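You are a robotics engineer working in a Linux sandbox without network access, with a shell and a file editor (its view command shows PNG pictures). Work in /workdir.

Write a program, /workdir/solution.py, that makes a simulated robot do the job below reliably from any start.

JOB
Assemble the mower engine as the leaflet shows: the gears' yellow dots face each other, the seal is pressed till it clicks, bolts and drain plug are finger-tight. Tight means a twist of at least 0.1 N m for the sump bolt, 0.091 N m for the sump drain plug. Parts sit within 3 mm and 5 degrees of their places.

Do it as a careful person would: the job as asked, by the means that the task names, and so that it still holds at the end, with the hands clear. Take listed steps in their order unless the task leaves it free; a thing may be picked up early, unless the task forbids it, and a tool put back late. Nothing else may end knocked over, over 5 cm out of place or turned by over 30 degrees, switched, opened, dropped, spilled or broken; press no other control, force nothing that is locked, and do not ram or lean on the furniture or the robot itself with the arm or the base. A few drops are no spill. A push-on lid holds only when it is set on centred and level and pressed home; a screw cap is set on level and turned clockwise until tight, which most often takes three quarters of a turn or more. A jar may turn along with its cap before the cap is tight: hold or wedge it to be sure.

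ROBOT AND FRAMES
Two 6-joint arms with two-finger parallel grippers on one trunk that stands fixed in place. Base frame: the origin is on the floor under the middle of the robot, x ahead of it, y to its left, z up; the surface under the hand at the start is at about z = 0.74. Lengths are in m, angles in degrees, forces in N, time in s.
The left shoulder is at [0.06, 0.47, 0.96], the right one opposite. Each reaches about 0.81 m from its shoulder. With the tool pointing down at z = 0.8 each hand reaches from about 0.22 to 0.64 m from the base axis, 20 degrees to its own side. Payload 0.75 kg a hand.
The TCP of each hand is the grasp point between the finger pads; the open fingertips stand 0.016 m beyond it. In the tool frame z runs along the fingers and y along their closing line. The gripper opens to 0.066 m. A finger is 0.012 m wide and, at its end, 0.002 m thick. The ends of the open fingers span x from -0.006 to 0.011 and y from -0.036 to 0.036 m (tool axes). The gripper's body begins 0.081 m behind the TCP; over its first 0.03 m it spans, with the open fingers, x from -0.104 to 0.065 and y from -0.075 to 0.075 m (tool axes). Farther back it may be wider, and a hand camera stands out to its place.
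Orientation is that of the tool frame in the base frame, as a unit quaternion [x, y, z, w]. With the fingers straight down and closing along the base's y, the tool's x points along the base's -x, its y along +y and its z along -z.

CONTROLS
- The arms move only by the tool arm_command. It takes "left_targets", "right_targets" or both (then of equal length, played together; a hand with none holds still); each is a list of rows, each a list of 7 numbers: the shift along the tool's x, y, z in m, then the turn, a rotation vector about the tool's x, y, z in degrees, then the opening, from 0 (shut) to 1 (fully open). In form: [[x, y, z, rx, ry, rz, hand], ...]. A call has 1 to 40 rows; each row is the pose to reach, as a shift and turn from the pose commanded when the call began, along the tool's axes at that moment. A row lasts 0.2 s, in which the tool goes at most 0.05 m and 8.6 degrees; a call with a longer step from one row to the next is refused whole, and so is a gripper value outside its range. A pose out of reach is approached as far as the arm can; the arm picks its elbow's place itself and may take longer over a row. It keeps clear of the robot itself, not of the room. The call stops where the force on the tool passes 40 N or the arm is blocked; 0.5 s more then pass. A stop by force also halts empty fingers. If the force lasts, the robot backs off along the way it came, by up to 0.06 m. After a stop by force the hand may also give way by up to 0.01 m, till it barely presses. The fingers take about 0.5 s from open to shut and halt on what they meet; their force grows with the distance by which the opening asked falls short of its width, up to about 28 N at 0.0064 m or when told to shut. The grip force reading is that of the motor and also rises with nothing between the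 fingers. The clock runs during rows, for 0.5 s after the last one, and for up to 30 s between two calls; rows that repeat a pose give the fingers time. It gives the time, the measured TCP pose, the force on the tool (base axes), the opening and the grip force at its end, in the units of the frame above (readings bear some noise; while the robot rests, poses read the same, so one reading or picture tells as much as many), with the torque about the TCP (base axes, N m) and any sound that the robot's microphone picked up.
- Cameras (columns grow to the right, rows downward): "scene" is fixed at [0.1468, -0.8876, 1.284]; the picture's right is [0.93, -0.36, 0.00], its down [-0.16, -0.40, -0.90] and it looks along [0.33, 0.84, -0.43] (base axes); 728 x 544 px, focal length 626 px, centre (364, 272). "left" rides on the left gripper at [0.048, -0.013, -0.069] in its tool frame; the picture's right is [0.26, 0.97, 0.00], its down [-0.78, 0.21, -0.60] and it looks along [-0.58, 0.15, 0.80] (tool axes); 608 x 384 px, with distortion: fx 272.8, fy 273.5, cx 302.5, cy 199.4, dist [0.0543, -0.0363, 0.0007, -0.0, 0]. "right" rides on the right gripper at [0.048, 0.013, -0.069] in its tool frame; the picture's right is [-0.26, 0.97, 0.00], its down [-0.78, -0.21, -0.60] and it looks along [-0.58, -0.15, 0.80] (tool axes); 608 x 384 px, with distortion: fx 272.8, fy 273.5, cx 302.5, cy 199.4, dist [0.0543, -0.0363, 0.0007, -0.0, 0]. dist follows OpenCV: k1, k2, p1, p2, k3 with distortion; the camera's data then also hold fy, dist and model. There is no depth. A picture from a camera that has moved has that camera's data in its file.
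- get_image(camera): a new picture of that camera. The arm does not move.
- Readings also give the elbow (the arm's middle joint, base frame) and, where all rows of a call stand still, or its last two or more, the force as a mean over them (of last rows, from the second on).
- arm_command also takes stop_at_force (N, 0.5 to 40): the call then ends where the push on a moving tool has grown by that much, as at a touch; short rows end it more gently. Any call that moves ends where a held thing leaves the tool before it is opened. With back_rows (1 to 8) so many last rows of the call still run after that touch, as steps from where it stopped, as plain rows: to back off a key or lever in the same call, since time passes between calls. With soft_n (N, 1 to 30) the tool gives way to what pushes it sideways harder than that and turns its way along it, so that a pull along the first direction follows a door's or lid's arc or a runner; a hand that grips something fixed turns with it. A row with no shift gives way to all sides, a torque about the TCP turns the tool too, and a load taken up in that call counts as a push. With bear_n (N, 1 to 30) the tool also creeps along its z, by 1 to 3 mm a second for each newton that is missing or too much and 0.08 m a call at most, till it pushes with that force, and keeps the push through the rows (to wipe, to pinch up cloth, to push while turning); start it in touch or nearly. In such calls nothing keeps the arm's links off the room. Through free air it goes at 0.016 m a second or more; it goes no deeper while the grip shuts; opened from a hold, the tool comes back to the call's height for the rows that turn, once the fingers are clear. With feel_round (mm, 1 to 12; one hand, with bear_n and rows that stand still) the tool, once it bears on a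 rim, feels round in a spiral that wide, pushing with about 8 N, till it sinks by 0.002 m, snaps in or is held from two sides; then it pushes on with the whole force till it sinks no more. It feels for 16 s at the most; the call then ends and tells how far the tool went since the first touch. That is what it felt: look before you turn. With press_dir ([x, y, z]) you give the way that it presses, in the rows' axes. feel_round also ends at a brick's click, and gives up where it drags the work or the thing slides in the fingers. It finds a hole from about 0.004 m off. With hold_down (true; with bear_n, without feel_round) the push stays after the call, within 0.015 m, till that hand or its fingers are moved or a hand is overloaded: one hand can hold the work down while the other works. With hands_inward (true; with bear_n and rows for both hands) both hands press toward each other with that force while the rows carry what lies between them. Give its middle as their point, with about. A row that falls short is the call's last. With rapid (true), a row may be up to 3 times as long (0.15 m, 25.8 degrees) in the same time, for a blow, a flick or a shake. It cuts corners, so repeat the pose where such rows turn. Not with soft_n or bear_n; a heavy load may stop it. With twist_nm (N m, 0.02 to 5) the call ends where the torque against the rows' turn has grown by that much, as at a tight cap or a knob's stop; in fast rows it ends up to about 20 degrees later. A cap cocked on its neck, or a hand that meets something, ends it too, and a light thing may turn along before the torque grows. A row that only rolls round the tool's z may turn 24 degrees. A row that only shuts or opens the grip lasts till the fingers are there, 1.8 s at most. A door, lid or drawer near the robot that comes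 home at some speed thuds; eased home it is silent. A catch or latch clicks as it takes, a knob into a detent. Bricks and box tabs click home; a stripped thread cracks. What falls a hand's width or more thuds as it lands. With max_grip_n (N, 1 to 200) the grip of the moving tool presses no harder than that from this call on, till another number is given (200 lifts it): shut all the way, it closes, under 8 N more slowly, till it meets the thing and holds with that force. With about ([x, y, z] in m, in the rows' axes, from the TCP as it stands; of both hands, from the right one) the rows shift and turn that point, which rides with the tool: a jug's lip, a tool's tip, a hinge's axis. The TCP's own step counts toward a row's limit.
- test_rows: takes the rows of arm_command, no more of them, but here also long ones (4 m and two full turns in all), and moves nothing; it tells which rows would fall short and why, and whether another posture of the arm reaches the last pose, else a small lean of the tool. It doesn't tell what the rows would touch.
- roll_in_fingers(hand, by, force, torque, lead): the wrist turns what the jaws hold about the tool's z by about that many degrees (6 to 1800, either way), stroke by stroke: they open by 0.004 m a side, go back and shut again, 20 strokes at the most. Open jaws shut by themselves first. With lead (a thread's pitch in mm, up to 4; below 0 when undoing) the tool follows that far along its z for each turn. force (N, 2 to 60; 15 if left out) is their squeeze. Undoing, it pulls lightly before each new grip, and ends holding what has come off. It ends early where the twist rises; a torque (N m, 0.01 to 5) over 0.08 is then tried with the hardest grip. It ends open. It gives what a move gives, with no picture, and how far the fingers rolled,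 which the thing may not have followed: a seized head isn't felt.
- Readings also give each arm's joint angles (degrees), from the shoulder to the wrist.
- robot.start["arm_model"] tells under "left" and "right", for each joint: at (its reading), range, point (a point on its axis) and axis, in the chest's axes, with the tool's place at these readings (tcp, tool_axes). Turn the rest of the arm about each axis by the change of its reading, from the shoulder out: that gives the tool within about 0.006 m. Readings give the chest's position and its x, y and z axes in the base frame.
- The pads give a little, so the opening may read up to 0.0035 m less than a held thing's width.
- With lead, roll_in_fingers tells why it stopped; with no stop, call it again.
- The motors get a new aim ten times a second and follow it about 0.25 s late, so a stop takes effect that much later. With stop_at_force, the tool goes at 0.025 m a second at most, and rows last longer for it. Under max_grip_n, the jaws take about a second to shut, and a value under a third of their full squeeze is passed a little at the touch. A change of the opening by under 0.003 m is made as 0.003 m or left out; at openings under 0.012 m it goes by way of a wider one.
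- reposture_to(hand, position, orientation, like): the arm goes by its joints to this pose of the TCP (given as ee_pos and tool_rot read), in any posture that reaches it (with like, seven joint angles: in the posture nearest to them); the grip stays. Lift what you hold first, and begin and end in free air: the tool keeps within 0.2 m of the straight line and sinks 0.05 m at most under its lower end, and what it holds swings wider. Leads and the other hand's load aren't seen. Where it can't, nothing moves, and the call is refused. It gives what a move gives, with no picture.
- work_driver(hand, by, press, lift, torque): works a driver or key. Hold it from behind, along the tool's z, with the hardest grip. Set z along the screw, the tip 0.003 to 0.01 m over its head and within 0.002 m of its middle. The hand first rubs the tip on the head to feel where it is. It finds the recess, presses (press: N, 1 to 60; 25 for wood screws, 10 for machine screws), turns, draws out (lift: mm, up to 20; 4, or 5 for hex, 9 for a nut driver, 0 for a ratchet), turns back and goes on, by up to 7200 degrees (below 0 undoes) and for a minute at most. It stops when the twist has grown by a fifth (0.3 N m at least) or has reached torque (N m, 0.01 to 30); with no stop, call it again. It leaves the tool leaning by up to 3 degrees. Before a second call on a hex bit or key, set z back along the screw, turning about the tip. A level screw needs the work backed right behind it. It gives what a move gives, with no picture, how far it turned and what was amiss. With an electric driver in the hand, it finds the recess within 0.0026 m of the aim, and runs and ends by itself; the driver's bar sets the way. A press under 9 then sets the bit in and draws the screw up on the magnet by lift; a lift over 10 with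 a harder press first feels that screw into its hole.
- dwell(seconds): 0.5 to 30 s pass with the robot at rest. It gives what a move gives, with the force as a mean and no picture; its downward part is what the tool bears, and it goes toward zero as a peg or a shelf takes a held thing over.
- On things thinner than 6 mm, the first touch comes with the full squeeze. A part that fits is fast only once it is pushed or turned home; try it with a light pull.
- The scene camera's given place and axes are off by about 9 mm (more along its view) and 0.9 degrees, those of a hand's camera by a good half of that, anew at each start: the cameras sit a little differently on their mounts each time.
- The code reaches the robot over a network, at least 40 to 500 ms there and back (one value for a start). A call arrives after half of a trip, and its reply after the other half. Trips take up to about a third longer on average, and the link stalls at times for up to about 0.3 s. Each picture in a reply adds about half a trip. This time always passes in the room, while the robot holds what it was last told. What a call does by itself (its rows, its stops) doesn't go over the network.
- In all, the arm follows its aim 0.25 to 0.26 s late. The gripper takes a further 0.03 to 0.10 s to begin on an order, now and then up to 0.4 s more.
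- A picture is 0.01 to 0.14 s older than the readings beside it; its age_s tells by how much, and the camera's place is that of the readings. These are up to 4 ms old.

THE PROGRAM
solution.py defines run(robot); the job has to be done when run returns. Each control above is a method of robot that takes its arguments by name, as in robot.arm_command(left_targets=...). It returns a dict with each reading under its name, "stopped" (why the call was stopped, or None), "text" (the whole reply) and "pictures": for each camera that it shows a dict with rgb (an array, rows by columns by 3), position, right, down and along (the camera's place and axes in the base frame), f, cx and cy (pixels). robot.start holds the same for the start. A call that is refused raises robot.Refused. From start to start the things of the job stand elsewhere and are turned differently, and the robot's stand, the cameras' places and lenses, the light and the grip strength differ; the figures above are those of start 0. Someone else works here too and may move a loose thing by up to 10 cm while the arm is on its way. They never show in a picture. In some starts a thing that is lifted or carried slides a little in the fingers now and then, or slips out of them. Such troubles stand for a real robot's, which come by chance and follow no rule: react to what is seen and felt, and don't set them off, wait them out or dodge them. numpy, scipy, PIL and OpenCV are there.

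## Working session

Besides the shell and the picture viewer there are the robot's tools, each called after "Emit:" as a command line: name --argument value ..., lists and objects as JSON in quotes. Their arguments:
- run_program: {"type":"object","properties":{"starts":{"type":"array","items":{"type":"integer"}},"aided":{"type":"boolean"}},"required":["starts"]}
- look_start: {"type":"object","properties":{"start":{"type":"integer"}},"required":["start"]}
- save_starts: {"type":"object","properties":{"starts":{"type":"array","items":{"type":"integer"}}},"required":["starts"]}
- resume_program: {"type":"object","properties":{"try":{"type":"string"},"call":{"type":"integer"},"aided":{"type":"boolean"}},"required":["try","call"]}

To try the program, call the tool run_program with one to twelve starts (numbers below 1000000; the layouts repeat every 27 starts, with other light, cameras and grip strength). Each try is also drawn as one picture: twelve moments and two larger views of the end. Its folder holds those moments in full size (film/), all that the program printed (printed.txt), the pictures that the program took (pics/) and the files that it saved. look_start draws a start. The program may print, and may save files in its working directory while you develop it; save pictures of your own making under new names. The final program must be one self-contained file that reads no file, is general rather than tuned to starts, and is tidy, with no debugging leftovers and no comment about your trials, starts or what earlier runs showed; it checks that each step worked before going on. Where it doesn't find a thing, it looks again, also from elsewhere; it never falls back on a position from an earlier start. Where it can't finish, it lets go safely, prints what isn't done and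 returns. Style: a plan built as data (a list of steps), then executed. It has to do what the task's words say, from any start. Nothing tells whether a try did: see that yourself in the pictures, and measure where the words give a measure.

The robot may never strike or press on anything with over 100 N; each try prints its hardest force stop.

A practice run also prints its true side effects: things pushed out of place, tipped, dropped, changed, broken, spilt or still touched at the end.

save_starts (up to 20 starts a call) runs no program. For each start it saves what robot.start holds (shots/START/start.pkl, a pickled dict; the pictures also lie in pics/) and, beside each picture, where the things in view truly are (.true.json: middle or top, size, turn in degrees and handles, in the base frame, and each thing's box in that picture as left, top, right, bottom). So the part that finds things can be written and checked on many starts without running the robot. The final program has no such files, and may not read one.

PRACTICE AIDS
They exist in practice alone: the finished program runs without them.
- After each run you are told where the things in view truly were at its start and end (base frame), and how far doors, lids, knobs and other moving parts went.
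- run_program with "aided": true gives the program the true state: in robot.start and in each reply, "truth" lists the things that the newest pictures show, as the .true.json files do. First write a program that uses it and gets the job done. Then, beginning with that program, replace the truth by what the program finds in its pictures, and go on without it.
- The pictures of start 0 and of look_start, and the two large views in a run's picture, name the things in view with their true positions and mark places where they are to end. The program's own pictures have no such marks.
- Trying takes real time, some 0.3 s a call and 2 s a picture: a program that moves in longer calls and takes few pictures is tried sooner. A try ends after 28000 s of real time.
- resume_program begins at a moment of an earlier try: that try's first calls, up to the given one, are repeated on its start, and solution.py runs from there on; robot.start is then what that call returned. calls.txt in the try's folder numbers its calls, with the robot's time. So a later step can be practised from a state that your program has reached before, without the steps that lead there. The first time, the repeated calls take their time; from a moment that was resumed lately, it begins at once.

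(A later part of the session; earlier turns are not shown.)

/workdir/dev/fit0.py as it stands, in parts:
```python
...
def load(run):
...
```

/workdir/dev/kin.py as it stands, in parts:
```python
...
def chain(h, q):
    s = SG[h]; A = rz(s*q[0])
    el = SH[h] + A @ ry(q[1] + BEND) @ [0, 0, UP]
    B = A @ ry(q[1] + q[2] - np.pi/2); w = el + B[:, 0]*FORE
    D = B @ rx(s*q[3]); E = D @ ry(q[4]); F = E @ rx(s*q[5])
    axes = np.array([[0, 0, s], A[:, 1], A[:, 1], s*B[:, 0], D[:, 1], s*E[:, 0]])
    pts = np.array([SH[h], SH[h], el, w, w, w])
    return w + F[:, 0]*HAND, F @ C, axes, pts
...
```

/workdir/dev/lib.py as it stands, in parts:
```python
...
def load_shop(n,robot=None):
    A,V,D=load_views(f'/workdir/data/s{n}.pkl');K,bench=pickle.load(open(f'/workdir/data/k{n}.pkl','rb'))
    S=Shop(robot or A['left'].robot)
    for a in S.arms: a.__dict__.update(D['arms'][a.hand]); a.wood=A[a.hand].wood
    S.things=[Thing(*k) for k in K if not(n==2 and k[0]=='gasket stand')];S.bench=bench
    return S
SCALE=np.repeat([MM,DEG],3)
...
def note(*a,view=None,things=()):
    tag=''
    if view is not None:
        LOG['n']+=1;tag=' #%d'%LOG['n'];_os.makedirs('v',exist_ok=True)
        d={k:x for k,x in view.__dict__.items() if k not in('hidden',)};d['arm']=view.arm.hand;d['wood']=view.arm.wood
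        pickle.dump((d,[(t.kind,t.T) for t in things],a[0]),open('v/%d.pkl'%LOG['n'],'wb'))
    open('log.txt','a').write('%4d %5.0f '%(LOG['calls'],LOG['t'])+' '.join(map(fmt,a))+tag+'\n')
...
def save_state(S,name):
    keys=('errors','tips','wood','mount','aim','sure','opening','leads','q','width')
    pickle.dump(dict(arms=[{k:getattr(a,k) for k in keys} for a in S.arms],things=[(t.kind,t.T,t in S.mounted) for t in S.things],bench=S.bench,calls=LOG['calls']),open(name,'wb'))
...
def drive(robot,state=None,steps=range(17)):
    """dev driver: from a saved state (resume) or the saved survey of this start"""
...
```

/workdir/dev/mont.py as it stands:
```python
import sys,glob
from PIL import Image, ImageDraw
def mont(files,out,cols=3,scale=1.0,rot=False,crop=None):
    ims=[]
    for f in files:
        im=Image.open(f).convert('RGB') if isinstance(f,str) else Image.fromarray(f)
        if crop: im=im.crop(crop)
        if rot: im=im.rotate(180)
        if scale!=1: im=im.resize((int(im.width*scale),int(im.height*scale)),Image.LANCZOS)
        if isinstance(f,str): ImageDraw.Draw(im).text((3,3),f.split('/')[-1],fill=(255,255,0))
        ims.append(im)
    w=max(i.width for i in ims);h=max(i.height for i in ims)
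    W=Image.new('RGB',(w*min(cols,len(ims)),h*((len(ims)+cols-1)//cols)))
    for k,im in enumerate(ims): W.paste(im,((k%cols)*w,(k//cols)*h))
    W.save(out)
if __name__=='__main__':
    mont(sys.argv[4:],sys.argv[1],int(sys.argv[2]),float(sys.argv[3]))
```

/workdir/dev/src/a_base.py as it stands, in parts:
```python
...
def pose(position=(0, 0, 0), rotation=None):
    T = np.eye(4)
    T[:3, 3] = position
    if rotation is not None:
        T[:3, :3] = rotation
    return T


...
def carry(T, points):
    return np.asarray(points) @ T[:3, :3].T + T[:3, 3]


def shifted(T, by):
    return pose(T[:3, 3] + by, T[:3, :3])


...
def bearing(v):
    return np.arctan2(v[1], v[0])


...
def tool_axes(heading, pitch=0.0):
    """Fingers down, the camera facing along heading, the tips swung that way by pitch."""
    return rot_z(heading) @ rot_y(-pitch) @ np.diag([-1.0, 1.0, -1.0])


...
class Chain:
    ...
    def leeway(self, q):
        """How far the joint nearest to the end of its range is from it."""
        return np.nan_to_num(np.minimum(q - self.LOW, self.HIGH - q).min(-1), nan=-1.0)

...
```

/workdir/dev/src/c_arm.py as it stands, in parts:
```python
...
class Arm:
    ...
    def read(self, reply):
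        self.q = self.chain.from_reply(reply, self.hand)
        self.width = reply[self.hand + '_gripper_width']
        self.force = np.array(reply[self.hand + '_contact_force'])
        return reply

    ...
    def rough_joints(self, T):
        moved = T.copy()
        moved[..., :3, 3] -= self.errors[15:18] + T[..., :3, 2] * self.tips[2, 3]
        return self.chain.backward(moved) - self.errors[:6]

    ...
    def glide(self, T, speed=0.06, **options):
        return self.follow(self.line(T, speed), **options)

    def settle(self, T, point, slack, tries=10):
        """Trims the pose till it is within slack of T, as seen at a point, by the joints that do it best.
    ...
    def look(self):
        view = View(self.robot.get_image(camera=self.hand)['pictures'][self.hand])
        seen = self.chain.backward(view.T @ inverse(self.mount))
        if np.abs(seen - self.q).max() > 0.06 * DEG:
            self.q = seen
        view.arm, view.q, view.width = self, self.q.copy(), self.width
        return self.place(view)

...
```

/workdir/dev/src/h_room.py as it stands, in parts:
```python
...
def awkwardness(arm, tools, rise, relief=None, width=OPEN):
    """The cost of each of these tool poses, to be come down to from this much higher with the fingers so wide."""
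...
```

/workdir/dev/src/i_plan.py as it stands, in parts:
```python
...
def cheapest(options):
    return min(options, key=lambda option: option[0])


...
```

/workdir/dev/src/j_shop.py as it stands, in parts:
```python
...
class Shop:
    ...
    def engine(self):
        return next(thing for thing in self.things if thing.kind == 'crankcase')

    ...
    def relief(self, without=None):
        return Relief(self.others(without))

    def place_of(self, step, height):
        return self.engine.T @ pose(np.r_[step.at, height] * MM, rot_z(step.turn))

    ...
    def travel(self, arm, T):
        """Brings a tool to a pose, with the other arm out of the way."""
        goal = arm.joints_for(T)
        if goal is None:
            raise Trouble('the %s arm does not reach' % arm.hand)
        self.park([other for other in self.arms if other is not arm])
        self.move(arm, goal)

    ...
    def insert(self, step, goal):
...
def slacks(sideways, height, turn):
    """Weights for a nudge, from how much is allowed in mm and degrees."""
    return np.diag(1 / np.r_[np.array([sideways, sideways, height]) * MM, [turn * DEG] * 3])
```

```bash
cd /workdir; cat dev/src/i_plan.py dev/src/j_shop.py; cat dev/lib.py; cat dev/sol.sh; cat dev/show.py
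```

```text
# ---------------------------------------------------------------------------- the plan

# Where a part goes in the engine's frame: its place, and the heights of its foot where it first meets
# the engine, where it is let go and where it ends (all in mm); its turn; and what is done to it then.
Step = namedtuple('Step', 'kind at mouths release seat force turn finish', defaults=(0, 0.0, None))
CRANK = (146, 120)
PLAN = [
    Step('timing gear', (0, 0), CRANK, 61.6, 61.6, 18, bearing(CAM_AT)),
    Step('camshaft', CAM_AT, [39], 27, 27, 12, bearing(CAM_AT) + np.pi),
    Step('governor gear', GOVERNOR_AT, [86.5], 62.8, 62.8),
    Step('sleeve', GOVERNOR_AT, [86.5], 73.5, 73.5),
    Step('washer', (0, 0), CRANK, 80, 75.6),
    Step('bearing', (0, 0), CRANK, 77.6, 77.6, 30),
    *(Step('dowel', at, [RIM], 61.7, 61.7, 30) for at in DOWELS_AT),
    Step('gasket', (0, 0), [81.7], 76.7, RIM),
    Step('cover', (0, 0), [146, 111.5, 88], 73.5, 73.5, 18),
    *(Step('bolt', at, [98.2], 71.7, 61.2, finish='screw') for at in BOLTS_AT),
    Step('plug', PLUG_AT, [103.8], 101, 95.2, finish='screw'),
    Step('seal', (0, 0), CRANK, 112.7, 108, finish='press'),
    Step('pulley', (0, 0), [146], 119.9, 119.9, 30),
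]
HOVER = 30 * MM

DETOUR = 3.0

Pick = namedtuple('Pick', 'cost arm hold grip')


def cheapest(options):
    return min(options, key=lambda option: option[0])


class Routes:
    """The ways in which the arms can bring a part to its place."""

    def __init__(self, shop, step, thing):
        self.arms, self.thing, self.kind, self.hold = shop.arms, thing, step.kind, HOLDS[step.kind][0]
        self.relief = shop.relief(thing)
        self.spots = self.relief.free_spots(shop.bench, norm(thing.shape.cloud - thing.shape.cloud.mean(0)).max() + 6 * MM)
        self.goal, self.rise = shop.place_of(step, step.release), (step.mouths[0] - step.release + 12) * MM
        self.seats = [grip_costs(arm, self.kind, self.hold, self.goal, self.rise, self.relief, 1.5 * MM) for arm in self.arms]
        if self.kind not in KEYED:
            self.seats = [costs.min(1, keepdims=True) for costs in self.seats]
        self.least = np.min(self.seats) + (0 if 0 in LOOKS[self.kind].leans else 5)

    def picks(self, T, hold, relief, onward=(0, 0)):
        for arm, then in zip(self.arms, onward):
            costs = grip_costs(arm, self.kind, hold, T, HOVER, relief) + then
            best = np.unravel_index(costs.argmin(), costs.shape)
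            yield Pick(costs[best], arm, hold, grips(self.kind, hold)[best])

    def direct(self, T, relief=None):
        return cheapest(self.picks(T, self.hold, relief, self.seats))

    def best_pick(self, detour):
        """The pick that leads straight to the seat, unless a stop on the bench makes all easier."""
        best, easy = self.direct(self.thing.T, self.relief), []
        for hold in HOLDS[self.kind]:
            if cheapest([best, *easy]).cost > hold.cost:
                easy += self.picks(self.thing.T, hold, self.relief)
        for pick in sorted(easy, key=lambda pick: pick.cost)[:3]:
            if pick.cost + detour + self.least < best.cost:
                onward, _ = self.stopover(pick.arm, squared(pick.grip, pick.hold), pick.hold)
                best = cheapest([best, pick._replace(cost=pick.cost + detour + onward)])
        return best

    def seating(self, arm, grip, hold):
        """The cost of seating the part from this grip, and its pose for that."""
        goals = np.array([spun(self.goal, turn) for turn in np.arange(0, 1 if self.kind in KEYED else 360, 5) * DEG])
        costs = awkwardness(arm, goals @ grip, self.rise, self.relief, (hold.across + 3) * MM)
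        return cheapest(zip(costs + (0 if hold == self.hold else np.inf), goals))

    def stopover(self, arm, grip, hold):
        """The cost of going on from this grip by way of a place on the bench, and the part's pose there."""
        turns, lying = [rot_z(turn) for turn in np.arange(0, 360, 15) * DEG], lean(self.thing.T) > 70 * DEG
        rests = turns * (0 in LOOKS[self.kind].leans) + [R @ self.thing.T[:3, :3] for R in turns if lying]
        rests = [set_on_bench(self.thing.at(pose(rotation=R))).T for R in rests]
        guesses = []
        for spot in self.spots:
            poses = pose([*spot, 0]) @ rests
            costs = awkwardness(arm, poses @ grip, HOVER)
            some = np.argsort(costs)[:min(np.isfinite(costs).sum(), 12 if lying or self.kind in KEYED else 1)]
            guesses += [(costs[i] + self.direct(poses[i]).cost, poses[i]) for i in some]
        best = np.inf, None
        for guess, T in sorted(guesses, key=lambda guess: guess[0]):
            if guess < best[0] - 0.7:
                down = awkwardness(arm, T[None] @ grip, HOVER, self.relief, (hold.across + 6) * MM)[0]
                best = cheapest([best, (down + self.direct(T, self.relief).cost, T)])
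        return best


# ---------------------------------------------------------------------------- the work

PAD = np.array([4, 0, 13]) * MM


class Load:
    """A thing in the fingers."""

    def __init__(self, arm, thing, hold, grip):
        self.arm, self.thing, self.hold = arm, thing, hold
        inside = inverse(arm.tool) @ thing.T
        pinched = carry(inside, carry(grip, PAD))
        if not hold.roll:
            inside = turned(inside, righting(inside[:3, 2], unit(inside[:3, 2] * [1, 0, 1])), pinched)
        if thing.kind in THREADED:
            inside = spun(inside, wrap(bearing(inside[1, :2]) - 90 * DEG, 60 * DEG))
        self.inside = shifted(inside, [0, -pinched[1], 0])

    @property
    def T(self):
        return self.arm.tool @ self.inside

    def tool_for(self, T):
        return T @ inverse(self.inside)

    def measure(self, others):
        """Looks how the thing lies in the fingers now; returns how well it shows there."""
        view = self.arm.look()
        thing, axes = self.thing.at(self.T), view.tool[:3, :3]
        sights, lever = sightings(thing, [view], others, 8 * MM), thing.T[:3, 3] - carry(view.tool, PAD)
        likely = np.vstack([freedom((0.7, 0.3, 0.5), (0.5, 2, 0), axes, lever), np.r_[0, 0, 0, thing.T[:3, 2] * DEG]])
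        thing.T = refine(thing.T, sights, likely, (5, 3, 2, 1.5, 1.5))
        note('measure', thing.kind, gap(self.inside, inverse(view.tool) @ thing.T) / SCALE, rate(thing, sights, others), view=view, things=[thing])  #dev
        self.inside = inverse(view.tool) @ thing.T
        return rate(thing, sights, others)


class Shop:
    """The two arms and what is known of the things on the bench."""

    def __init__(self, robot):
        self.robot = robot
        self.arms = [Arm(robot, hand) for hand in ('left', 'right')]
        self.things, self.mounted, self.bench, self.load = [], [], None, None

    @property
    def engine(self):
        return next(thing for thing in self.things if thing.kind == 'crankcase')

    def others(self, without):
        return [thing for thing in self.things if thing is not without]

    def relief(self, without=None):
        return Relief(self.others(without))

    def place_of(self, step, height):
        return self.engine.T @ pose(np.r_[step.at, height] * MM, rot_z(step.turn))

    def move(self, arm, goal):
        """Brings an arm to these readings by a way that is clear of everything."""
        load = self.load if self.load and self.load.arm is arm else None
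        relief, points = self.relief(load and load.thing), hand_points(max(arm.width, arm.opening))
        if load:
            points = np.vstack([points, load.thing.at(load.inside).points(400)])

        def room(way):
            return relief.room(np.array([arm.tool_pose(q) for q in way]), points, 0.6, 12 * MM)

        def across(i, j, arch):
            t = np.linspace(0, 1, int(np.abs((up[i] - down[j]) * [3, 3, 2, 1, 1, 0.7]).sum() / (5 * DEG)) + 3)[:, None]
            return up[i] + (down[j] - up[i]) * t - np.sin(np.pi * t) * np.eye(6)[1] * arch * 5 * DEG

        arm.resume()
        up, down = arm.ladder(arm.q), arm.ladder(goal)
        rungs = [range(room(ladder).argmax(), len(ladder), 2) for ladder in (up, down)]
        best = -1.0, None
        for choice in sorted(itertools.product(*rungs, (0, 1, 2, 4)), key=lambda c: c[0] + c[1] + 2.5 * c[2]):
            best = max(best, (room(across(*choice)).min(), choice))
            if best[0] > 11 * MM:
                break
        note('move', arm.hand, best)  #dev
        if best[0] < 2 * MM:
            raise Trouble('there is no clear way for the %s arm' % arm.hand)
        i, j, _ = best[1]
        legs = (up[:i + 1], 0.55), (across(*best[1]), 1.0), (down[j::-1], 0.55)
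        if not arm.follow([q for way, pace in legs if len(way) > 1 for q in arm.paced(way, pace)] + [goal]):
            raise Trouble('the %s arm was stopped on its way' % arm.hand)

    def travel(self, arm, T):
        """Brings a tool to a pose, with the other arm out of the way."""
        goal = arm.joints_for(T)
        if goal is None:
            raise Trouble('the %s arm does not reach' % arm.hand)
        self.park([other for other in self.arms if other is not arm])
        self.move(arm, goal)

    def park(self, arms):
        for arm in arms:
            if np.abs(arm.q - station(arm, *PARK))[:5].max() > 5 * DEG:
                self.move(arm, station(arm, *PARK))

    def recognise(self, arm, thing, reach=4 * MM):
        """Looks whether a thing is still where it was, and notes more exactly where."""
        view = arm.look()
        seen = fit(thing, [view], self.things, reach, respin=False)
        note('recognise', thing.kind, gap(thing.T, seen.T) / SCALE, seen.score, view=view, things=[seen])  #dev
        if seen.score < 0.55:
            raise Trouble('the %s is not where it was' % thing.kind)
        thing.T = seen.T

    def take(self, thing, pick):
        arm, hold, relief = pick.arm, pick.hold, self.relief(thing)
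        widths = np.minimum(hold.across * MM + np.array([14, 10, 6]) * MM, OPEN)
        _, arm.opening = cheapest((awkwardness(arm, thing.T @ pick.grip[None], HOVER, relief, w)[0] - w / (8 * MM), w) for w in widths)
        self.travel(arm, shifted(thing.T @ pick.grip, UP * HOVER))
        self.recognise(arm, thing)
        tool = thing.T @ pick.grip
        near = shifted(tool, UP * np.clip(thing.points()[:, 2].max() - carry(tool, PAD)[2] + 5 * MM, 8 * MM, 22 * MM))
        arm.glide(near)
        arm.settle(near, carry(near, PAD), slacks(1.0, 1.5, 1.5), 4)
        arm.glide(tool, 0.03)
        left = arm.settle(tool, carry(tool, PAD), slacks(1.0, 0.7, 1.5), 3)
        note('at grip', gap(arm.tool, tool) / SCALE, left)  #dev
        self.recognise(arm, thing, 2 * MM)
        arm.grip(0.0, SQUEEZES.get(thing.kind, 200))
        arm.burden = BURDENS.get(thing.kind, 0.0)
        self.load = Load(arm, thing, hold, squared(pick.grip, hold))
        note('shut', arm.width / MM, arm.reply[arm.hand + '_finger_force'], gap(inverse(pick.grip), self.load.inside) / SCALE)  #dev
        arm.glide(shifted(tool, UP * HOVER))
        note('lifted', arm.width / MM)  #dev
        if arm.width < (hold.width - 5) * MM:
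            raise Trouble('the %s is not in the fingers' % thing.kind)
        self.load.measure(self.others(thing))

    def let_go(self, rise):
        load, arm = self.load, self.load.arm
        load.thing.T, self.load, arm.burden = load.T, None, 0.0
        arm.grip(min((load.hold.across + 4) * MM, OPEN))
        arm.glide(shifted(arm.tool, UP * rise))

    def put_down(self, T):
        load, arm = self.load, self.load.arm
        self.travel(arm, shifted(load.tool_for(T), UP * HOVER))
        load.measure(self.others(load.thing))
        arm.glide(shifted(load.tool_for(T), UP * 6 * MM))
        arm.glide(shifted(load.tool_for(T), UP * -1 * MM), 0.02, free=False)
        note('down', gap(load.T, T) / SCALE)  #dev
        self.let_go(HOVER)
        load.thing.T = pose([*load.thing.T[:2, 3], T[2, 3]], T[:3, :3])
        self.recognise(arm, load.thing)

    def insert(self, step, goal):
        load, arm = self.load, self.load.arm

        def aim(height):
            return shifted(goal, UP * (height - step.release) * MM)

        def at(height):
            return load.tool_for(aim(height))

        def height():
            return (load.T[2, 3] - goal[2, 3]) / MM + step.release

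        def push(to, most):
            for force in np.arange(12, most + 1, 6):
                before = np.inf
                while to < height() < before - 0.5:
                    before = height()
                    arm.bear(at(height()), -UP * force)
                    note('bear', force, height() - step.release, gap(arm.tool, at(height())) / SCALE, arm.force)  #dev
            return height() <= to

        self.travel(arm, at(step.mouths[0] + 12))
        load.measure(self.others(load.thing))
        for mouth in step.mouths:
            for attempt in range(4):
                arm.glide(at(mouth + 3), 0.03)
                left = arm.settle(at(mouth + 3), aim(mouth + 3)[:3, 3], slacks(0.5, 1.5, 1.0), 6)
                note('over mouth', gap(arm.tool, at(mouth + 3)) / SCALE, left, view=arm.look(), things=[load.thing.at(load.T)])  #dev
                arm.glide(at(max(mouth - 8, step.release - 3)), 0.012, free=False)
                note('entered', height() - mouth, gap(arm.tool, at(height())) / SCALE, arm.force)  #dev
                if push(max(mouth - 4, step.release + 1), min(step.force, 18 + 6 * attempt)):
                    break
            else:
                raise Trouble('the %s does not go in' % step.kind)
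        if height() > step.release + 1:
            arm.glide(at(step.release - 3), 0.03, free=False)
            push(step.release + 0.5, step.force)
        note('seated', height() - step.release, gap(arm.tool, at(height())) / SCALE, arm.force, view=arm.look(), things=[load.thing.at(load.T)])  #dev
        arm.relax()
        self.let_go(max(HOVER, (step.mouths[0] - step.release + 12) * MM))
        load.thing.T = aim(step.seat)
        self.mounted.append(load.thing)
        self.recognise(arm, load.thing)

    def mount(self, step):
        loose = [thing for thing in self.things if thing.kind == step.kind and thing not in self.mounted]
        for leg in range(3):
            detour = DETOUR * (1 + 3 * leg)
            pick, routes = min(((r.best_pick(detour), r) for r in (Routes(self, step, thing) for thing in loose)), key=lambda o: o[0].cost)
            note('pick', step.kind, pick.arm.hand, pick.cost, pick.hold)  #dev
            if not np.isfinite(pick.cost):
                raise Trouble('no hand can bring the %s to its place' % step.kind)
            self.take(routes.thing, pick)
            grip = inverse(self.load.inside)
            cost, goal = routes.seating(pick.arm, grip, pick.hold)
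            if cost > routes.least + detour:
                onward, spot = routes.stopover(pick.arm, grip, pick.hold)
                if onward + detour < cost:
                    self.put_down(spot)
                    loose = [routes.thing]
                    continue
            return self.insert(step, goal)


def slacks(sideways, height, turn):
    """Weights for a nudge, from how much is allowed in mm and degrees."""
    return np.diag(1 / np.r_[np.array([sideways, sideways, height]) * MM, [turn * DEG] * 3])
"""dev loader: execs the src parts into this module"""
import glob as _g, os as _os, sys, pickle, time
for _f in sorted(_g.glob('/workdir/dev/src/*.py')):
    exec(compile(open(_f).read(), _f, 'exec'))
np.set_printoptions(precision=2, suppress=True, linewidth=220)
sys.path.insert(0, '/workdir/dev')
from mont import mont
class FakeRobot:
    def __init__(s, start): s.start = start
def dump_views(views, arms, name, **more):
    out = []
    for v in views:
        d = dict(v.__dict__); d['arm'] = v.arm.hand; out.append({k: x for k, x in d.items() if not k.startswith('_')})
    pickle.dump(dict(views=out, arms={a.hand: dict(errors=a.errors, mount=a.mount, **({'tips': a.tips, 'wood': a.wood})) for a in arms}, **more), open(name, 'wb'))
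def load_views(name):
    D = pickle.load(open(name, 'rb'))
    R = FakeRobot(pickle.load(open('/workdir/shots/0/start.pkl', 'rb')))
    A = {h: Arm(R, h) for h in ('left', 'right')}
    for h, a in A.items(): a.__dict__.update(D['arms'][h])
    V = []
    for d in D['views']:
        v = View.__new__(View); v.__dict__.update(d); v.arm = A[d['arm']]; V.append(v)
    for a in A.values():
        if a.wood is None and any(v.arm is a for v in V): a.wood = wood_colour([v for v in V if v.arm is a])
    return A, V, D
def overlay(v, things, p, half, n=300, gamma=.7, others=()):
    """crop around p with the things' visible edges drawn"""
    uv0=v.project(np.array(p,float));r=half/((p-v.eye)@v.T[:3,2])*v.focal[0];k=n/(2*r)
    M=np.array([[k,0,n/2-k*uv0[0]],[0,k,n/2-k*uv0[1]]]);im=cv2.warpAffine(v.rgb,M,(n,n),flags=cv2.INTER_CUBIC)
    im=(255*(im/255)**gamma).astype(np.uint8)
    for t in things:
        s=Sighting(t,v,[o for o in list(things)+list(others) if o is not t],0)
        for u in v.project(carry(t.T,s.points))@M[:,:2].T+M[:,2]:
            if abs(u).max()<5000: cv2.circle(im,tuple(int(x) for x in np.round(u*8)),6,(255,0,255),-1,cv2.LINE_AA,3)
    return im

NAMES={'timing gear':'timing gear','camshaft':'camshaft','governor gear':'governor gear','governor sleeve':'sleeve','thrust washer':'washer','ball bearing':'bearing','dowel pin':'dowel','sump gasket':'gasket','sump cover':'cover','drive pulley':'pulley','oil seal':'seal','sump drain plug':'plug','sump bolt':'bolt'}
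def all_truth(n):
    import json
    out=[]
    for f in _g.glob('/workdir/shots/%d/pics/*.true.json'%(n%27)):
        t=json.load(open(f))
        for e in (t if isinstance(t,list) else t['things']):
            if e['name'] in NAMES and not any(o['name']==e['name'] and norm(np.subtract(o['centre'],e['centre']))<.004 for o in out): out.append(e)
    return out

def report(kind,count,F): pass
def load_shop(n,robot=None):
    A,V,D=load_views(f'/workdir/data/s{n}.pkl');K,bench=pickle.load(open(f'/workdir/data/k{n}.pkl','rb'))
    S=Shop(robot or A['left'].robot)
    for a in S.arms: a.__dict__.update(D['arms'][a.hand]); a.wood=A[a.hand].wood
    S.things=[Thing(*k) for k in K if not(n==2 and k[0]=='gasket stand')];S.bench=bench
    return S
SCALE=np.repeat([MM,DEG],3)
LOG=dict(calls=0,t=0,n=0,robot=None)
def fmt(a):
    if isinstance(a,(float,np.floating)): return '%.2f'%a
    if isinstance(a,np.ndarray): return '['+' '.join('%.1f'%x for x in a.ravel())+']'
    if isinstance(a,Hold): return 'H(%g,%g,%g)'%(a.floor,a.roll,a.askew)
    if isinstance(a,tuple): return '('+' '.join(map(fmt,a))+')'
    return str(a)
def note(*a,view=None,things=()):
    tag=''
    if view is not None:
        LOG['n']+=1;tag=' #%d'%LOG['n'];_os.makedirs('v',exist_ok=True)
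        d={k:x for k,x in view.__dict__.items() if k not in('hidden',)};d['arm']=view.arm.hand;d['wood']=view.arm.wood
        pickle.dump((d,[(t.kind,t.T) for t in things],a[0]),open('v/%d.pkl'%LOG['n'],'wb'))
    open('log.txt','a').write('%4d %5.0f '%(LOG['calls'],LOG['t'])+' '.join(map(fmt,a))+tag+'\n')
class Spy:
    """counts calls, logs stops and sounds"""
    def __init__(s,robot): s.r=robot;s.start=robot.start;s.Refused=robot.Refused;LOG['robot']=s;s.truth=None
    def __getattr__(s,name):
        def call(**k):
            try: r=getattr(s.r,name)(**k)
            except s.Refused as e: note('REFUSED',name,str(e)[:200]);raise
            LOG['calls']+=1;LOG['t']=r.get('t',LOG['t']);s.truth=r.get('truth') or s.truth
            for key in ('stopped','sound','sounds','heard'):
                if r.get(key): note(key.upper(),r[key])
            open('texts.txt','a').write('--- %d %s\n%s\n'%(LOG['calls'],name,r['text'] if name!='get_image' else ''))
            return r
        return call
class _A: pass
def load_note(run,n):
    d,th,tag=pickle.load(open(_g.glob('/workdir/runs/%s/v/%d.pkl'%(run,n))[0],'rb'));v=View.__new__(View);v.__dict__.update(d);v.arm=_A();v.arm.wood=d['wood'];v.arm.hand=d['arm']
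    v.hide([carry(v.tool,c) for c in finger_corners(v.width)]);return v,[Thing(*t) for t in th],tag
def start_number(): return int(_os.getcwd().split('start')[-1])
def save_state(S,name):
    keys=('errors','tips','wood','mount','aim','sure','opening','leads','q','width')
    pickle.dump(dict(arms=[{k:getattr(a,k) for k in keys} for a in S.arms],things=[(t.kind,t.T,t in S.mounted) for t in S.things],bench=S.bench,calls=LOG['calls']),open(name,'wb'))
def load_state(name,robot):
    D=pickle.load(open(name,'rb'));S=Shop(FakeRobot(pickle.load(open('/workdir/shots/0/start.pkl','rb'))));S.robot=robot;S.bench=D['bench'];LOG['calls']=D['calls']
    for a,d in zip(S.arms,D['arms']): a.__dict__.update(d);a.robot=robot
    for k,T,m in D['things']:
        S.things.append(Thing(k,T))
        if m: S.mounted.append(S.things[-1])
    return S
def drive(robot,state=None,steps=range(17)):
    """dev driver: from a saved state (resume) or the saved survey of this start"""
    import traceback
    if state: S=load_state('/workdir/runs/%s.pkl'%state,Spy(robot))
    else:
        S=load_shop(start_number(),Spy(robot))
        for a in S.arms: a.resume(); a.swing(station(a,*PARK))
    for i in steps:
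        note('=====',i,PLAN[i].kind);save_state(S,'s%d.pkl'%i)
        try: S.mount(PLAN[i])
        except Exception as e: note('FAIL',traceback.format_exc()[-400:]);print('failed',i,PLAN[i].kind,e);return S
    note('===== end');save_state(S,'s%d.pkl'%(i+1));return S
def trace(a):
    open('trace.txt','a').write(' '.join('%.5f'%x for x in np.r_[LOG['calls'],a.side,a.q,a.aim,a.force,a.reply[a.hand+'_wrist_torque'],a.burden])+'\n')
#!/bin/bash
# sol.sh 'python body of run'
cat > /workdir/solution.py <<X
import sys; sys.path.insert(0,'/workdir/dev')
import os; os.environ['OMP_NUM_THREADS']=os.environ['OPENBLAS_NUM_THREADS']='1'
from lib import *
def run(robot):
    $1
X
"""show.py RUN n n n ... [-w half_mm] [-raw] -> v/a.png"""
from lib import *
a=sys.argv[1:];raw='-raw' in a;full='-full' in a;half=None
if '-w' in a: i=a.index('-w');half=float(a[i+1])*MM;del a[i:i+2]
a=[x for x in a if x[0]!='-'];ims=[]
for x in a[1:]:
    run,n=x.split(':') if ':' in x else (a[0],x)
    v,th,tag=load_note(run+'*' if '_' not in run else run,int(n))
    if full or not th: im=(255*(v.rgb/255)**.7).astype(np.uint8)
    else: im=overlay(v,[] if raw else th,th[0].middle,half or min(th[0].radius*1.5+6*MM,.09),330)
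    im=np.ascontiguousarray(im);cv2.putText(im,'%s %s'%(n,tag),(3,12),0,.45,(255,255,0));ims.append(im)
mont(ims,'/workdir/v/a.png',2 if full else 4)
```

```bash
cd /workdir/dev
cat > t_reach.py <<'X'
from lib import *
import json
for n in (0,1,2,3,4,5,6,7,8,9,11,12,14,19):
    S=load_shop(n);E=S.engine.T
    out=[]
    for at,z in [(a,105) for a in BOLTS_AT]+[(PLUG_AT,110),((0,0),125)]:
        p=carry(E,np.r_[at,z]*MM);best=[]
        for a in S.arms:
            for slant in range(0,50,2):
                h=bearing(p-a.chain.shoulder)
                T=pose(p,tool_axes(h,slant*DEG))@pose([0,0,-0.01])
                q=a.rough_joints(T)
                if a.chain.leeway(q)>3*DEG: best.append((slant,a.hand[0],int(a.chain.leeway(q)/DEG)));break
        out.append(min(best))
    print(n,E[:2,3],int(bearing(E[:3,0])/DEG),out)
X
OMP_NUM_THREADS=1 python t_reach.py; python - <<'X'
import json,glob
for n in range(27):
    for f in glob.glob('/workdir/shots/%d/pics/*scene.true.json'%n):
        t=json.load(open(f)); t=t if isinstance(t,list) else t['things']
        print(n,[(e['name'],e['centre'],e.get('turn')) for e in t if 'engine' in e['name'] or 'crankc' in e['name']])
X
```

```text
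0 [0.45 0.08] 0 [(0, 'l', 35), (14, 'r', 7), (0, 'l', 17), (0, 'l', 15), (0, 'l', 27), (0, 'l', 24)]
1 [0.4  0.13] 0 [(0, 'l', 47), (0, 'l', 7), (0, 'l', 33), (0, 'l', 33), (0, 'l', 41), (0, 'l', 39)]
2 [ 0.5  -0.06] 0 [(0, 'r', 7), (0, 'r', 7), (18, 'r', 9), (0, 'r', 33), (0, 'r', 23), (2, 'r', 4)]
3 [0.44 0.04] 0 [(0, 'l', 30), (4, 'r', 6), (0, 'l', 4), (0, 'r', 27), (0, 'l', 19), (0, 'l', 15)]
4 [ 0.39 -0.07] 0 [(0, 'l', 16), (0, 'r', 33), (0, 'r', 14), (0, 'r', 46), (0, 'r', 38), (0, 'r', 30)]
5 [ 0.44 -0.01] 0 [(0, 'l', 21), (0, 'r', 16), (10, 'l', 7), (0, 'r', 34), (0, 'r', 23), (2, 'r', 7)]
6 [0.4  0.09] 0 [(0, 'l', 43), (6, 'r', 10), (0, 'l', 29), (0, 'l', 26), (0, 'l', 35), (0, 'l', 34)]
7 [0.44 0.08] 0 [(0, 'l', 37), (14, 'r', 8), (0, 'l', 20), (0, 'l', 18), (0, 'l', 29), (0, 'l', 26)]
8 [0.45 0.18] 0 [(0, 'l', 47), (0, 'l', 9), (0, 'l', 32), (0, 'l', 36), (0, 'l', 42), (0, 'l', 39)]
9 [0.39 0.13] 0 [(0, 'l', 48), (0, 'l', 11), (0, 'l', 34), (0, 'l', 33), (0, 'l', 41), (0, 'l', 40)]
11 [0.45 0.18] 0 [(0, 'l', 46), (0, 'l', 7), (0, 'l', 31), (0, 'l', 34), (0, 'l', 41), (0, 'l', 38)]
12 [ 0.45 -0.01] 0 [(0, 'l', 20), (0, 'r', 14), (12, 'l', 8), (0, 'r', 34), (0, 'r', 22), (4, 'r', 10)]
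14 [0.44 0.19] 1 [(0, 'l', 44), (0, 'l', 15), (0, 'l', 33), (0, 'l', 36), (0, 'l', 43), (0, 'l', 40)]
19 [0.45 0.09] 1 [(0, 'l', 37), (16, 'l', 4), (0, 'l', 19), (0, 'l', 18), (0, 'l', 29), (0, 'l', 26)]
0 []
1 []
2 []
3 []
4 []
5 []
6 []
7 []
8 []
9 []
10 []
11 []
12 []
13 []
14 []
15 []
16 []
17 []
18 []
19 []
20 []
21 []
22 []
23 []
24 []
25 []
26 []
```

```bash
cd /workdir; cat > solution.py <<'X'
import sys; sys.path.insert(0,'/workdir/dev')
import os; os.environ['OMP_NUM_THREADS']=os.environ['OPENBLAS_NUM_THREADS']='1'
from lib import *
def tr(S,name):
    r=S.robot.get_image(camera='scene')
    for e in S.robot.truth or []:
        if name in e['name']: note('truth',e)
def run(robot):
    S=drive(robot,'027_start4/s10',[10])
    tr(S,'bolt')
    thing=S.mounted[-1];step=PLAN[10]
    thing.T=S.place_of(step,step.release)
    p=carry(thing.T,[0,0,41*MM])
    opts=[]
    for a in S.arms:
        T=np.array([pose(p,tool_axes(h*DEG))@pose([0,0,-15*MM]) for h in range(0,360,10)])
        c=awkwardness(a,T,HOVER,S.relief(thing),25*MM)+np.abs(np.nan_to_num(a.rough_joints(T)[:,5]))
        opts.append((c.min(),a,T[c.argmin()]))
    c,arm,T=cheapest(opts);note('screw',arm.hand,c)
    arm.opening=26*MM
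    S.travel(arm,shifted(T,UP*HOVER))
    v=arm.look();note('over',view=v,things=[thing])
    arm.glide(T,0.03);arm.settle(T,p,slacks(.7,.7,1.5),4)
    v=arm.look();note('at',gap(arm.tool,T)/SCALE,view=v,things=[thing])
    save_state(S,'at.pkl');note('===== at')
    for by in (360,720):
        r=arm.read(S.robot.roll_in_fingers(hand=arm.hand,by=by,force=15,torque=0.13,lead=1.25))
        note('rolled',gap(T,arm.tool)/SCALE,arm.q/DEG)
        print(r['text'][-420:],[k for k in r if k not in robot.start])
        v=arm.look();note('after',view=v,things=[thing]);tr(S,'bolt')
X
```

```text
(no output)
```

Emit:
resume_program --try "027_start4" --call 314 --aided true

```text
start 4: the program ran to its end; ended at 530 s after 42 calls; force stops 0; side effects: en gasket broken; picture: runs/032_start4/film.png
truly, at the start (base frame, m): timing gear middle [0.26, -0.108, 0.747], turned 165.0 degrees; camshaft middle [0.522, -0.57, 0.778], turned 16.0 degrees; governor gear middle [0.314, -0.467, 0.749], turned 124.0 degrees; governor sleeve middle [0.291, -0.554, 0.749], turned 112.0 degrees; thrust washer middle [0.389, -0.548, 0.741], turned 93.0 degrees; ball bearing middle [0.345, -0.343, 0.746], turned -87.0 degrees; dowel pin middle [0.264, -0.176, 0.75], turned 145.0 degrees; dowel pin middle [0.262, -0.252, 0.75], turned 12.0 degrees; sump gasket middle [0.339, 0.195, 0.755], turned -99.0 degrees; sump cover middle [0.558, 0.199, 0.76], turned -98.0 degrees; drive pulley middle [0.38, -0.256, 0.751], turned 173.0 degrees; oil seal middle [0.302, -0.233, 0.744], turned 6.0 degrees; sump drain plug middle [0.54, -0.153, 0.75], turned -6.0 degrees; sump bolt middle [0.46, 0.04, 0.746], turned 87.0 degrees; sump bolt middle [0.415, -0.332, 0.746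], turned 117.0 degrees; sump bolt middle [0.594, -0.446, 0.747], turned -59.0 degrees
truly, at the end (base frame, m): governor gear middle [0.359, -0.112, 0.812], turned -159.0 degrees; sump gasket middle [0.396, -0.085, 0.813], turned -90.0 degrees; sump cover middle [0.397, -0.085, 0.834], turned -90.0 degrees; oil seal middle [0.302, -0.233, 0.744], turned 6.0 degrees; sump drain plug middle [0.54, -0.153, 0.75], turned -6.0 degrees; sump bolt middle [0.46, 0.04, 0.746], turned 87.0 degrees; sump bolt middle [0.348, -0.028, 0.829], turned 153.0 degrees; sump bolt middle [0.594, -0.446, 0.747], turned -59.0 degrees; sump bolt middle [0.532, -0.231, 0.747], turned 174.0 degrees; gasket rest middle [0.339, 0.19, 0.747], turned -99.0 degrees; engine leaflet middle [0.69, -0.145, 0.873], turned -93.0 degrees; bolt rack middle [0.477, -0.375, 0.756], turned -90.0 degrees
878, 0.023, 0.001]
right_contact_force: [2.8, 3.5, -0.9]
right_mean force: [2.97, 3.95, -0.22]
right_wrist_torque: [0.01, -0.06, -0.03]
right_gripper_width: 0.0221
right_finger_force: 0.0
right_joint angles: [56.1, 39.4, 0.0, 68.5, 2.5, 70.8, -2.0]
right_elbow: [0.192, -0.2739, 1.154]
chest position: [0.0001, 0.0, 0.9602]
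chest axes: [[1.0, 0.0, 0.0], [0.0, 1.0, 0.0], [0.0, 0.0, 1.0]]
fingers rolled: 360.0
strokes: 4 ['left_mean force', 'right_mean force', 'fingers rolled', 'strokes']
68, 0.024, 0.002]
right_contact_force: [-0.7, -2.5, 0.6]
right_mean force: [-1.1, -1.92, 0.42]
right_wrist_torque: [-0.1, 0.02, 0.02]
right_gripper_width: 0.0211
right_finger_force: 0.1
right_joint angles: [56.1, 39.6, 0.0, 68.5, 2.6, 70.5, -4.2]
right_elbow: [0.1919, -0.2731, 1.1531]
chest position: [0.0001, 0.0, 0.9602]
chest axes: [[1.0, 0.0, 0.0], [0.0, 1.0, 0.0], [0.0, 0.0, 1.0]]
fingers rolled: 720.0
strokes: 6 ['left_mean force', 'right_mean force', 'fingers rolled', 'strokes']
```

```bash
cd /workdir; cat runs/032_start4/log.txt; tail -5 runs/032_start4/texts.txt | cut -c1-300; grep -n -A3 "roll_in" runs/032_start4/texts.txt | cut -c1-400; cd dev; python show.py 032_start4 1 2 3 4 5 6 7 8 9 10 11 12 -w 40
```

```text
 314     0 ===== 10 bolt
 314     0 pick bolt right 5.63 H(39.7,0,0)
 314     0 move left (0.01 (0 0 0))
 315   406 move right (0.01 (0 0 0))
 317   412 recognise bolt [-0.4 -0.3 -0.2 -0.0 -0.1 -0.2] 1.24 #1
 321   416 at grip [-0.9 0.2 -0.1 -0.2 -0.3 -0.5] 0.94
 322   416 recognise bolt [-0.2 -0.1 -0.2 0.2 0.3 -0.2] 1.22 #2
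 323   418 shut 12.00 33.10 [-0.6 -0.0 0.3 -11.6 -0.0 -13.8]
 324   419 lifted 12.00
 325   419 measure bolt [0.5 0.1 0.9 -0.3 -0.4 -0.0] 1.30 #3
 325   419 move right (0.01 (4 3 1))
 327   428 measure bolt [-0.0 0.1 0.2 -0.5 -0.2 -0.3] 1.05 #4
 335   434 over mouth [-0.1 -0.1 1.7 0.2 -0.6 -0.6] 1.78 #5
 336   436 entered -4.64 [-0.4 0.3 -0.0 -0.4 -0.1 0.1] [0.5 0.9 2.1]
 338   438 seated -0.85 [-0.1 -0.8 -0.0 -0.3 0.0 -0.2] [0.9 1.1 1.7] #6
 342   442 recognise bolt [-2.3 2.0 -0.0 0.0 0.0 -5.2] 0.64 #7
 342   442 ===== end
 343   442 truth {'name': 'sump bolt', 'centre': [0.46, 0.04, 0.746], 'size': [0.017, 0.017, 0.049], 'yaw': 87.0, 'tilt': 82, 'foot_top_z': [0.733, 0.76]}
 343   442 truth {'name': 'sump bolt', 'centre': [0.349, -0.028, 0.832], 'size': [0.017, 0.017, 0.049], 'yaw': 166.0, 'tilt': 0, 'foot_top_z': [0.808, 0.857]}
 343   442 truth {'name': 'sump bolt', 'centre': [0.594, -0.446, 0.747], 'size': [0.017, 0.017, 0.049], 'yaw': -59.0, 'tilt': 82, 'foot_top_z': [0.735, 0.758]}
 343   442 truth {'name': 'sump bolt', 'centre': [0.532, -0.231, 0.747], 'size': [0.017, 0.017, 0.049], 'yaw': 174.0, 'tilt': 82, 'foot_top_z': [0.735, 0.758]}
 343   442 truth {'name': 'bolt rack', 'centre': [0.477, -0.375, 0.756], 'size': [0.256, 0.076, 0.032], 'yaw': -90.0, 'tilt': 0, 'foot_top_z': [0.74, 0.772]}
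 343   442 screw right 0.03
 343   442 move right (0.01 (0 2 0))
 345   448 over #8
 350   453 at [-1.3 0.2 -0.3 -0.2 0.1 0.1] #9
 350   453 ===== at
 351   481 rolled [-0.8 0.3 -4.3 0.4 -0.2 0.9] [56.1 39.3 68.5 2.5 70.8 -2.0]
 352   481 after #10
 353   481 truth {'name': 'sump bolt', 'centre': [0.46, 0.04, 0.746], 'size': [0.017, 0.017, 0.049], 'yaw': 87.0, 'tilt': 82, 'foot_top_z': [0.733, 0.76]}
 353   481 truth {'name': 'sump bolt', 'centre': [0.348, -0.028, 0.831], 'size': [0.017, 0.017, 0.049], 'yaw': 151.0, 'tilt': 0, 'foot_top_z': [0.807, 0.856]}
 353   481 truth {'name': 'sump bolt', 'centre': [0.594, -0.446, 0.747], 'size': [0.017, 0.017, 0.049], 'yaw': -59.0, 'tilt': 82, 'foot_top_z': [0.735, 0.758]}
 353   481 truth {'name': 'sump bolt', 'centre': [0.532, -0.231, 0.747], 'size': [0.017, 0.017, 0.049], 'yaw': 174.0, 'tilt': 82, 'foot_top_z': [0.735, 0.758]}
 353   481 truth {'name': 'bolt rack', 'centre': [0.477, -0.375, 0.756], 'size': [0.256, 0.076, 0.032], 'yaw': -90.0, 'tilt': 0, 'foot_top_z': [0.74, 0.772]}
 354   529 rolled [-0.6 0.9 -6.5 0.4 -0.3 3.1] [56.1 39.6 68.6 2.5 70.5 -4.2]
 355   529 after #11
 356   529 truth {'name': 'sump bolt', 'centre': [0.46, 0.04, 0.746], 'size': [0.017, 0.017, 0.049], 'yaw': 87.0, 'tilt': 82, 'foot_top_z': [0.733, 0.76]}
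 356   529 truth {'name': 'sump bolt', 'centre': [0.348, -0.028, 0.829], 'size': [0.017, 0.017, 0.049], 'yaw': 153.0, 'tilt': 0, 'foot_top_z': [0.804, 0.853]}
 356   529 truth {'name': 'sump bolt', 'centre': [0.594, -0.446, 0.747], 'size': [0.017, 0.017, 0.049], 'yaw': -59.0, 'tilt': 82, 'foot_top_z': [0.735, 0.758]}
 356   529 truth {'name': 'sump bolt', 'centre': [0.532, -0.231, 0.747], 'size': [0.017, 0.017, 0.049], 'yaw': 174.0, 'tilt': 82, 'foot_top_z': [0.735, 0.758]}
 356   529 truth {'name': 'bolt rack', 'centre': [0.477, -0.375, 0.756], 'size': [0.256, 0.076, 0.032], 'yaw': -90.0, 'tilt': 0, 'foot_top_z': [0.74, 0.772]}
strokes: 6
--- 355 get_image

--- 356 get_image

571:--- 351 roll_in_fingers
572-t: 480.9
573-left_ee_pos: [0.3261, 0.5206, 1.0329]
574-left_tool_rot: [-0.004, 1.0, 0.003, 0.003]
--
599:--- 354 roll_in_fingers
600-t: 529.2
601-left_ee_pos: [0.3259, 0.5207, 1.0331]
602-left_tool_rot: [-0.004, 1.0, 0.003, 0.003]Traceback (most recent call last):
  File "/workdir/dev/show.py", line 8, in <module>
    v,th,tag=load_note(run+'*' if '_' not in run else run,int(n))
             ~~~~~~~~~^^^^^^^^^^^^^^^^^^^^^^^^^^^^^^^^^^^^^^^^^^^
  File "/workdir/dev/lib.py", line 84, in load_note
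    d,th,tag=pickle.load(open(_g.glob('/workdir/runs/%s/v/%d.pkl'%(run,n))[0],'rb'));v=View.__new__(View);v.__dict__.update(d);v.arm=_A();v.arm.wood=d['wood'];v.arm.hand=d['arm']
                              ~~~~~~~~~~~~~~~~~~~~~~~~~~~~~~~~~~~~~~~~~~~~^^^
IndexError: list index out of range
```

View /workdir/v/a.png

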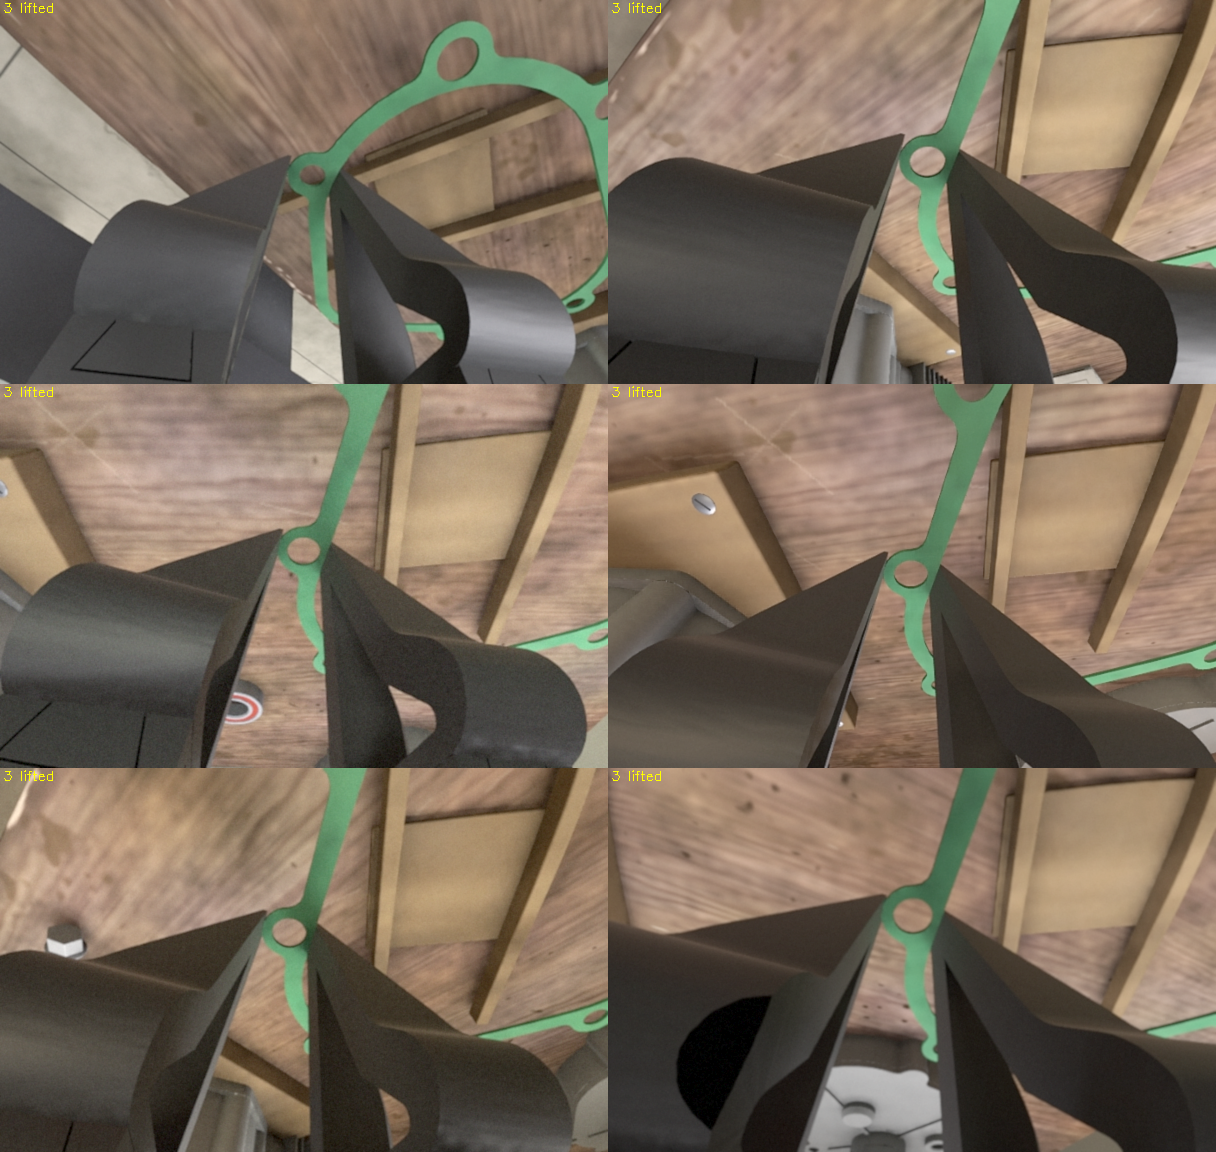

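```bash
cd /workdir/dev; python show.py 032_start4 1 2 3 4 5 6 7 8 9 10 11 -w 40
```

```text
(no output)
```

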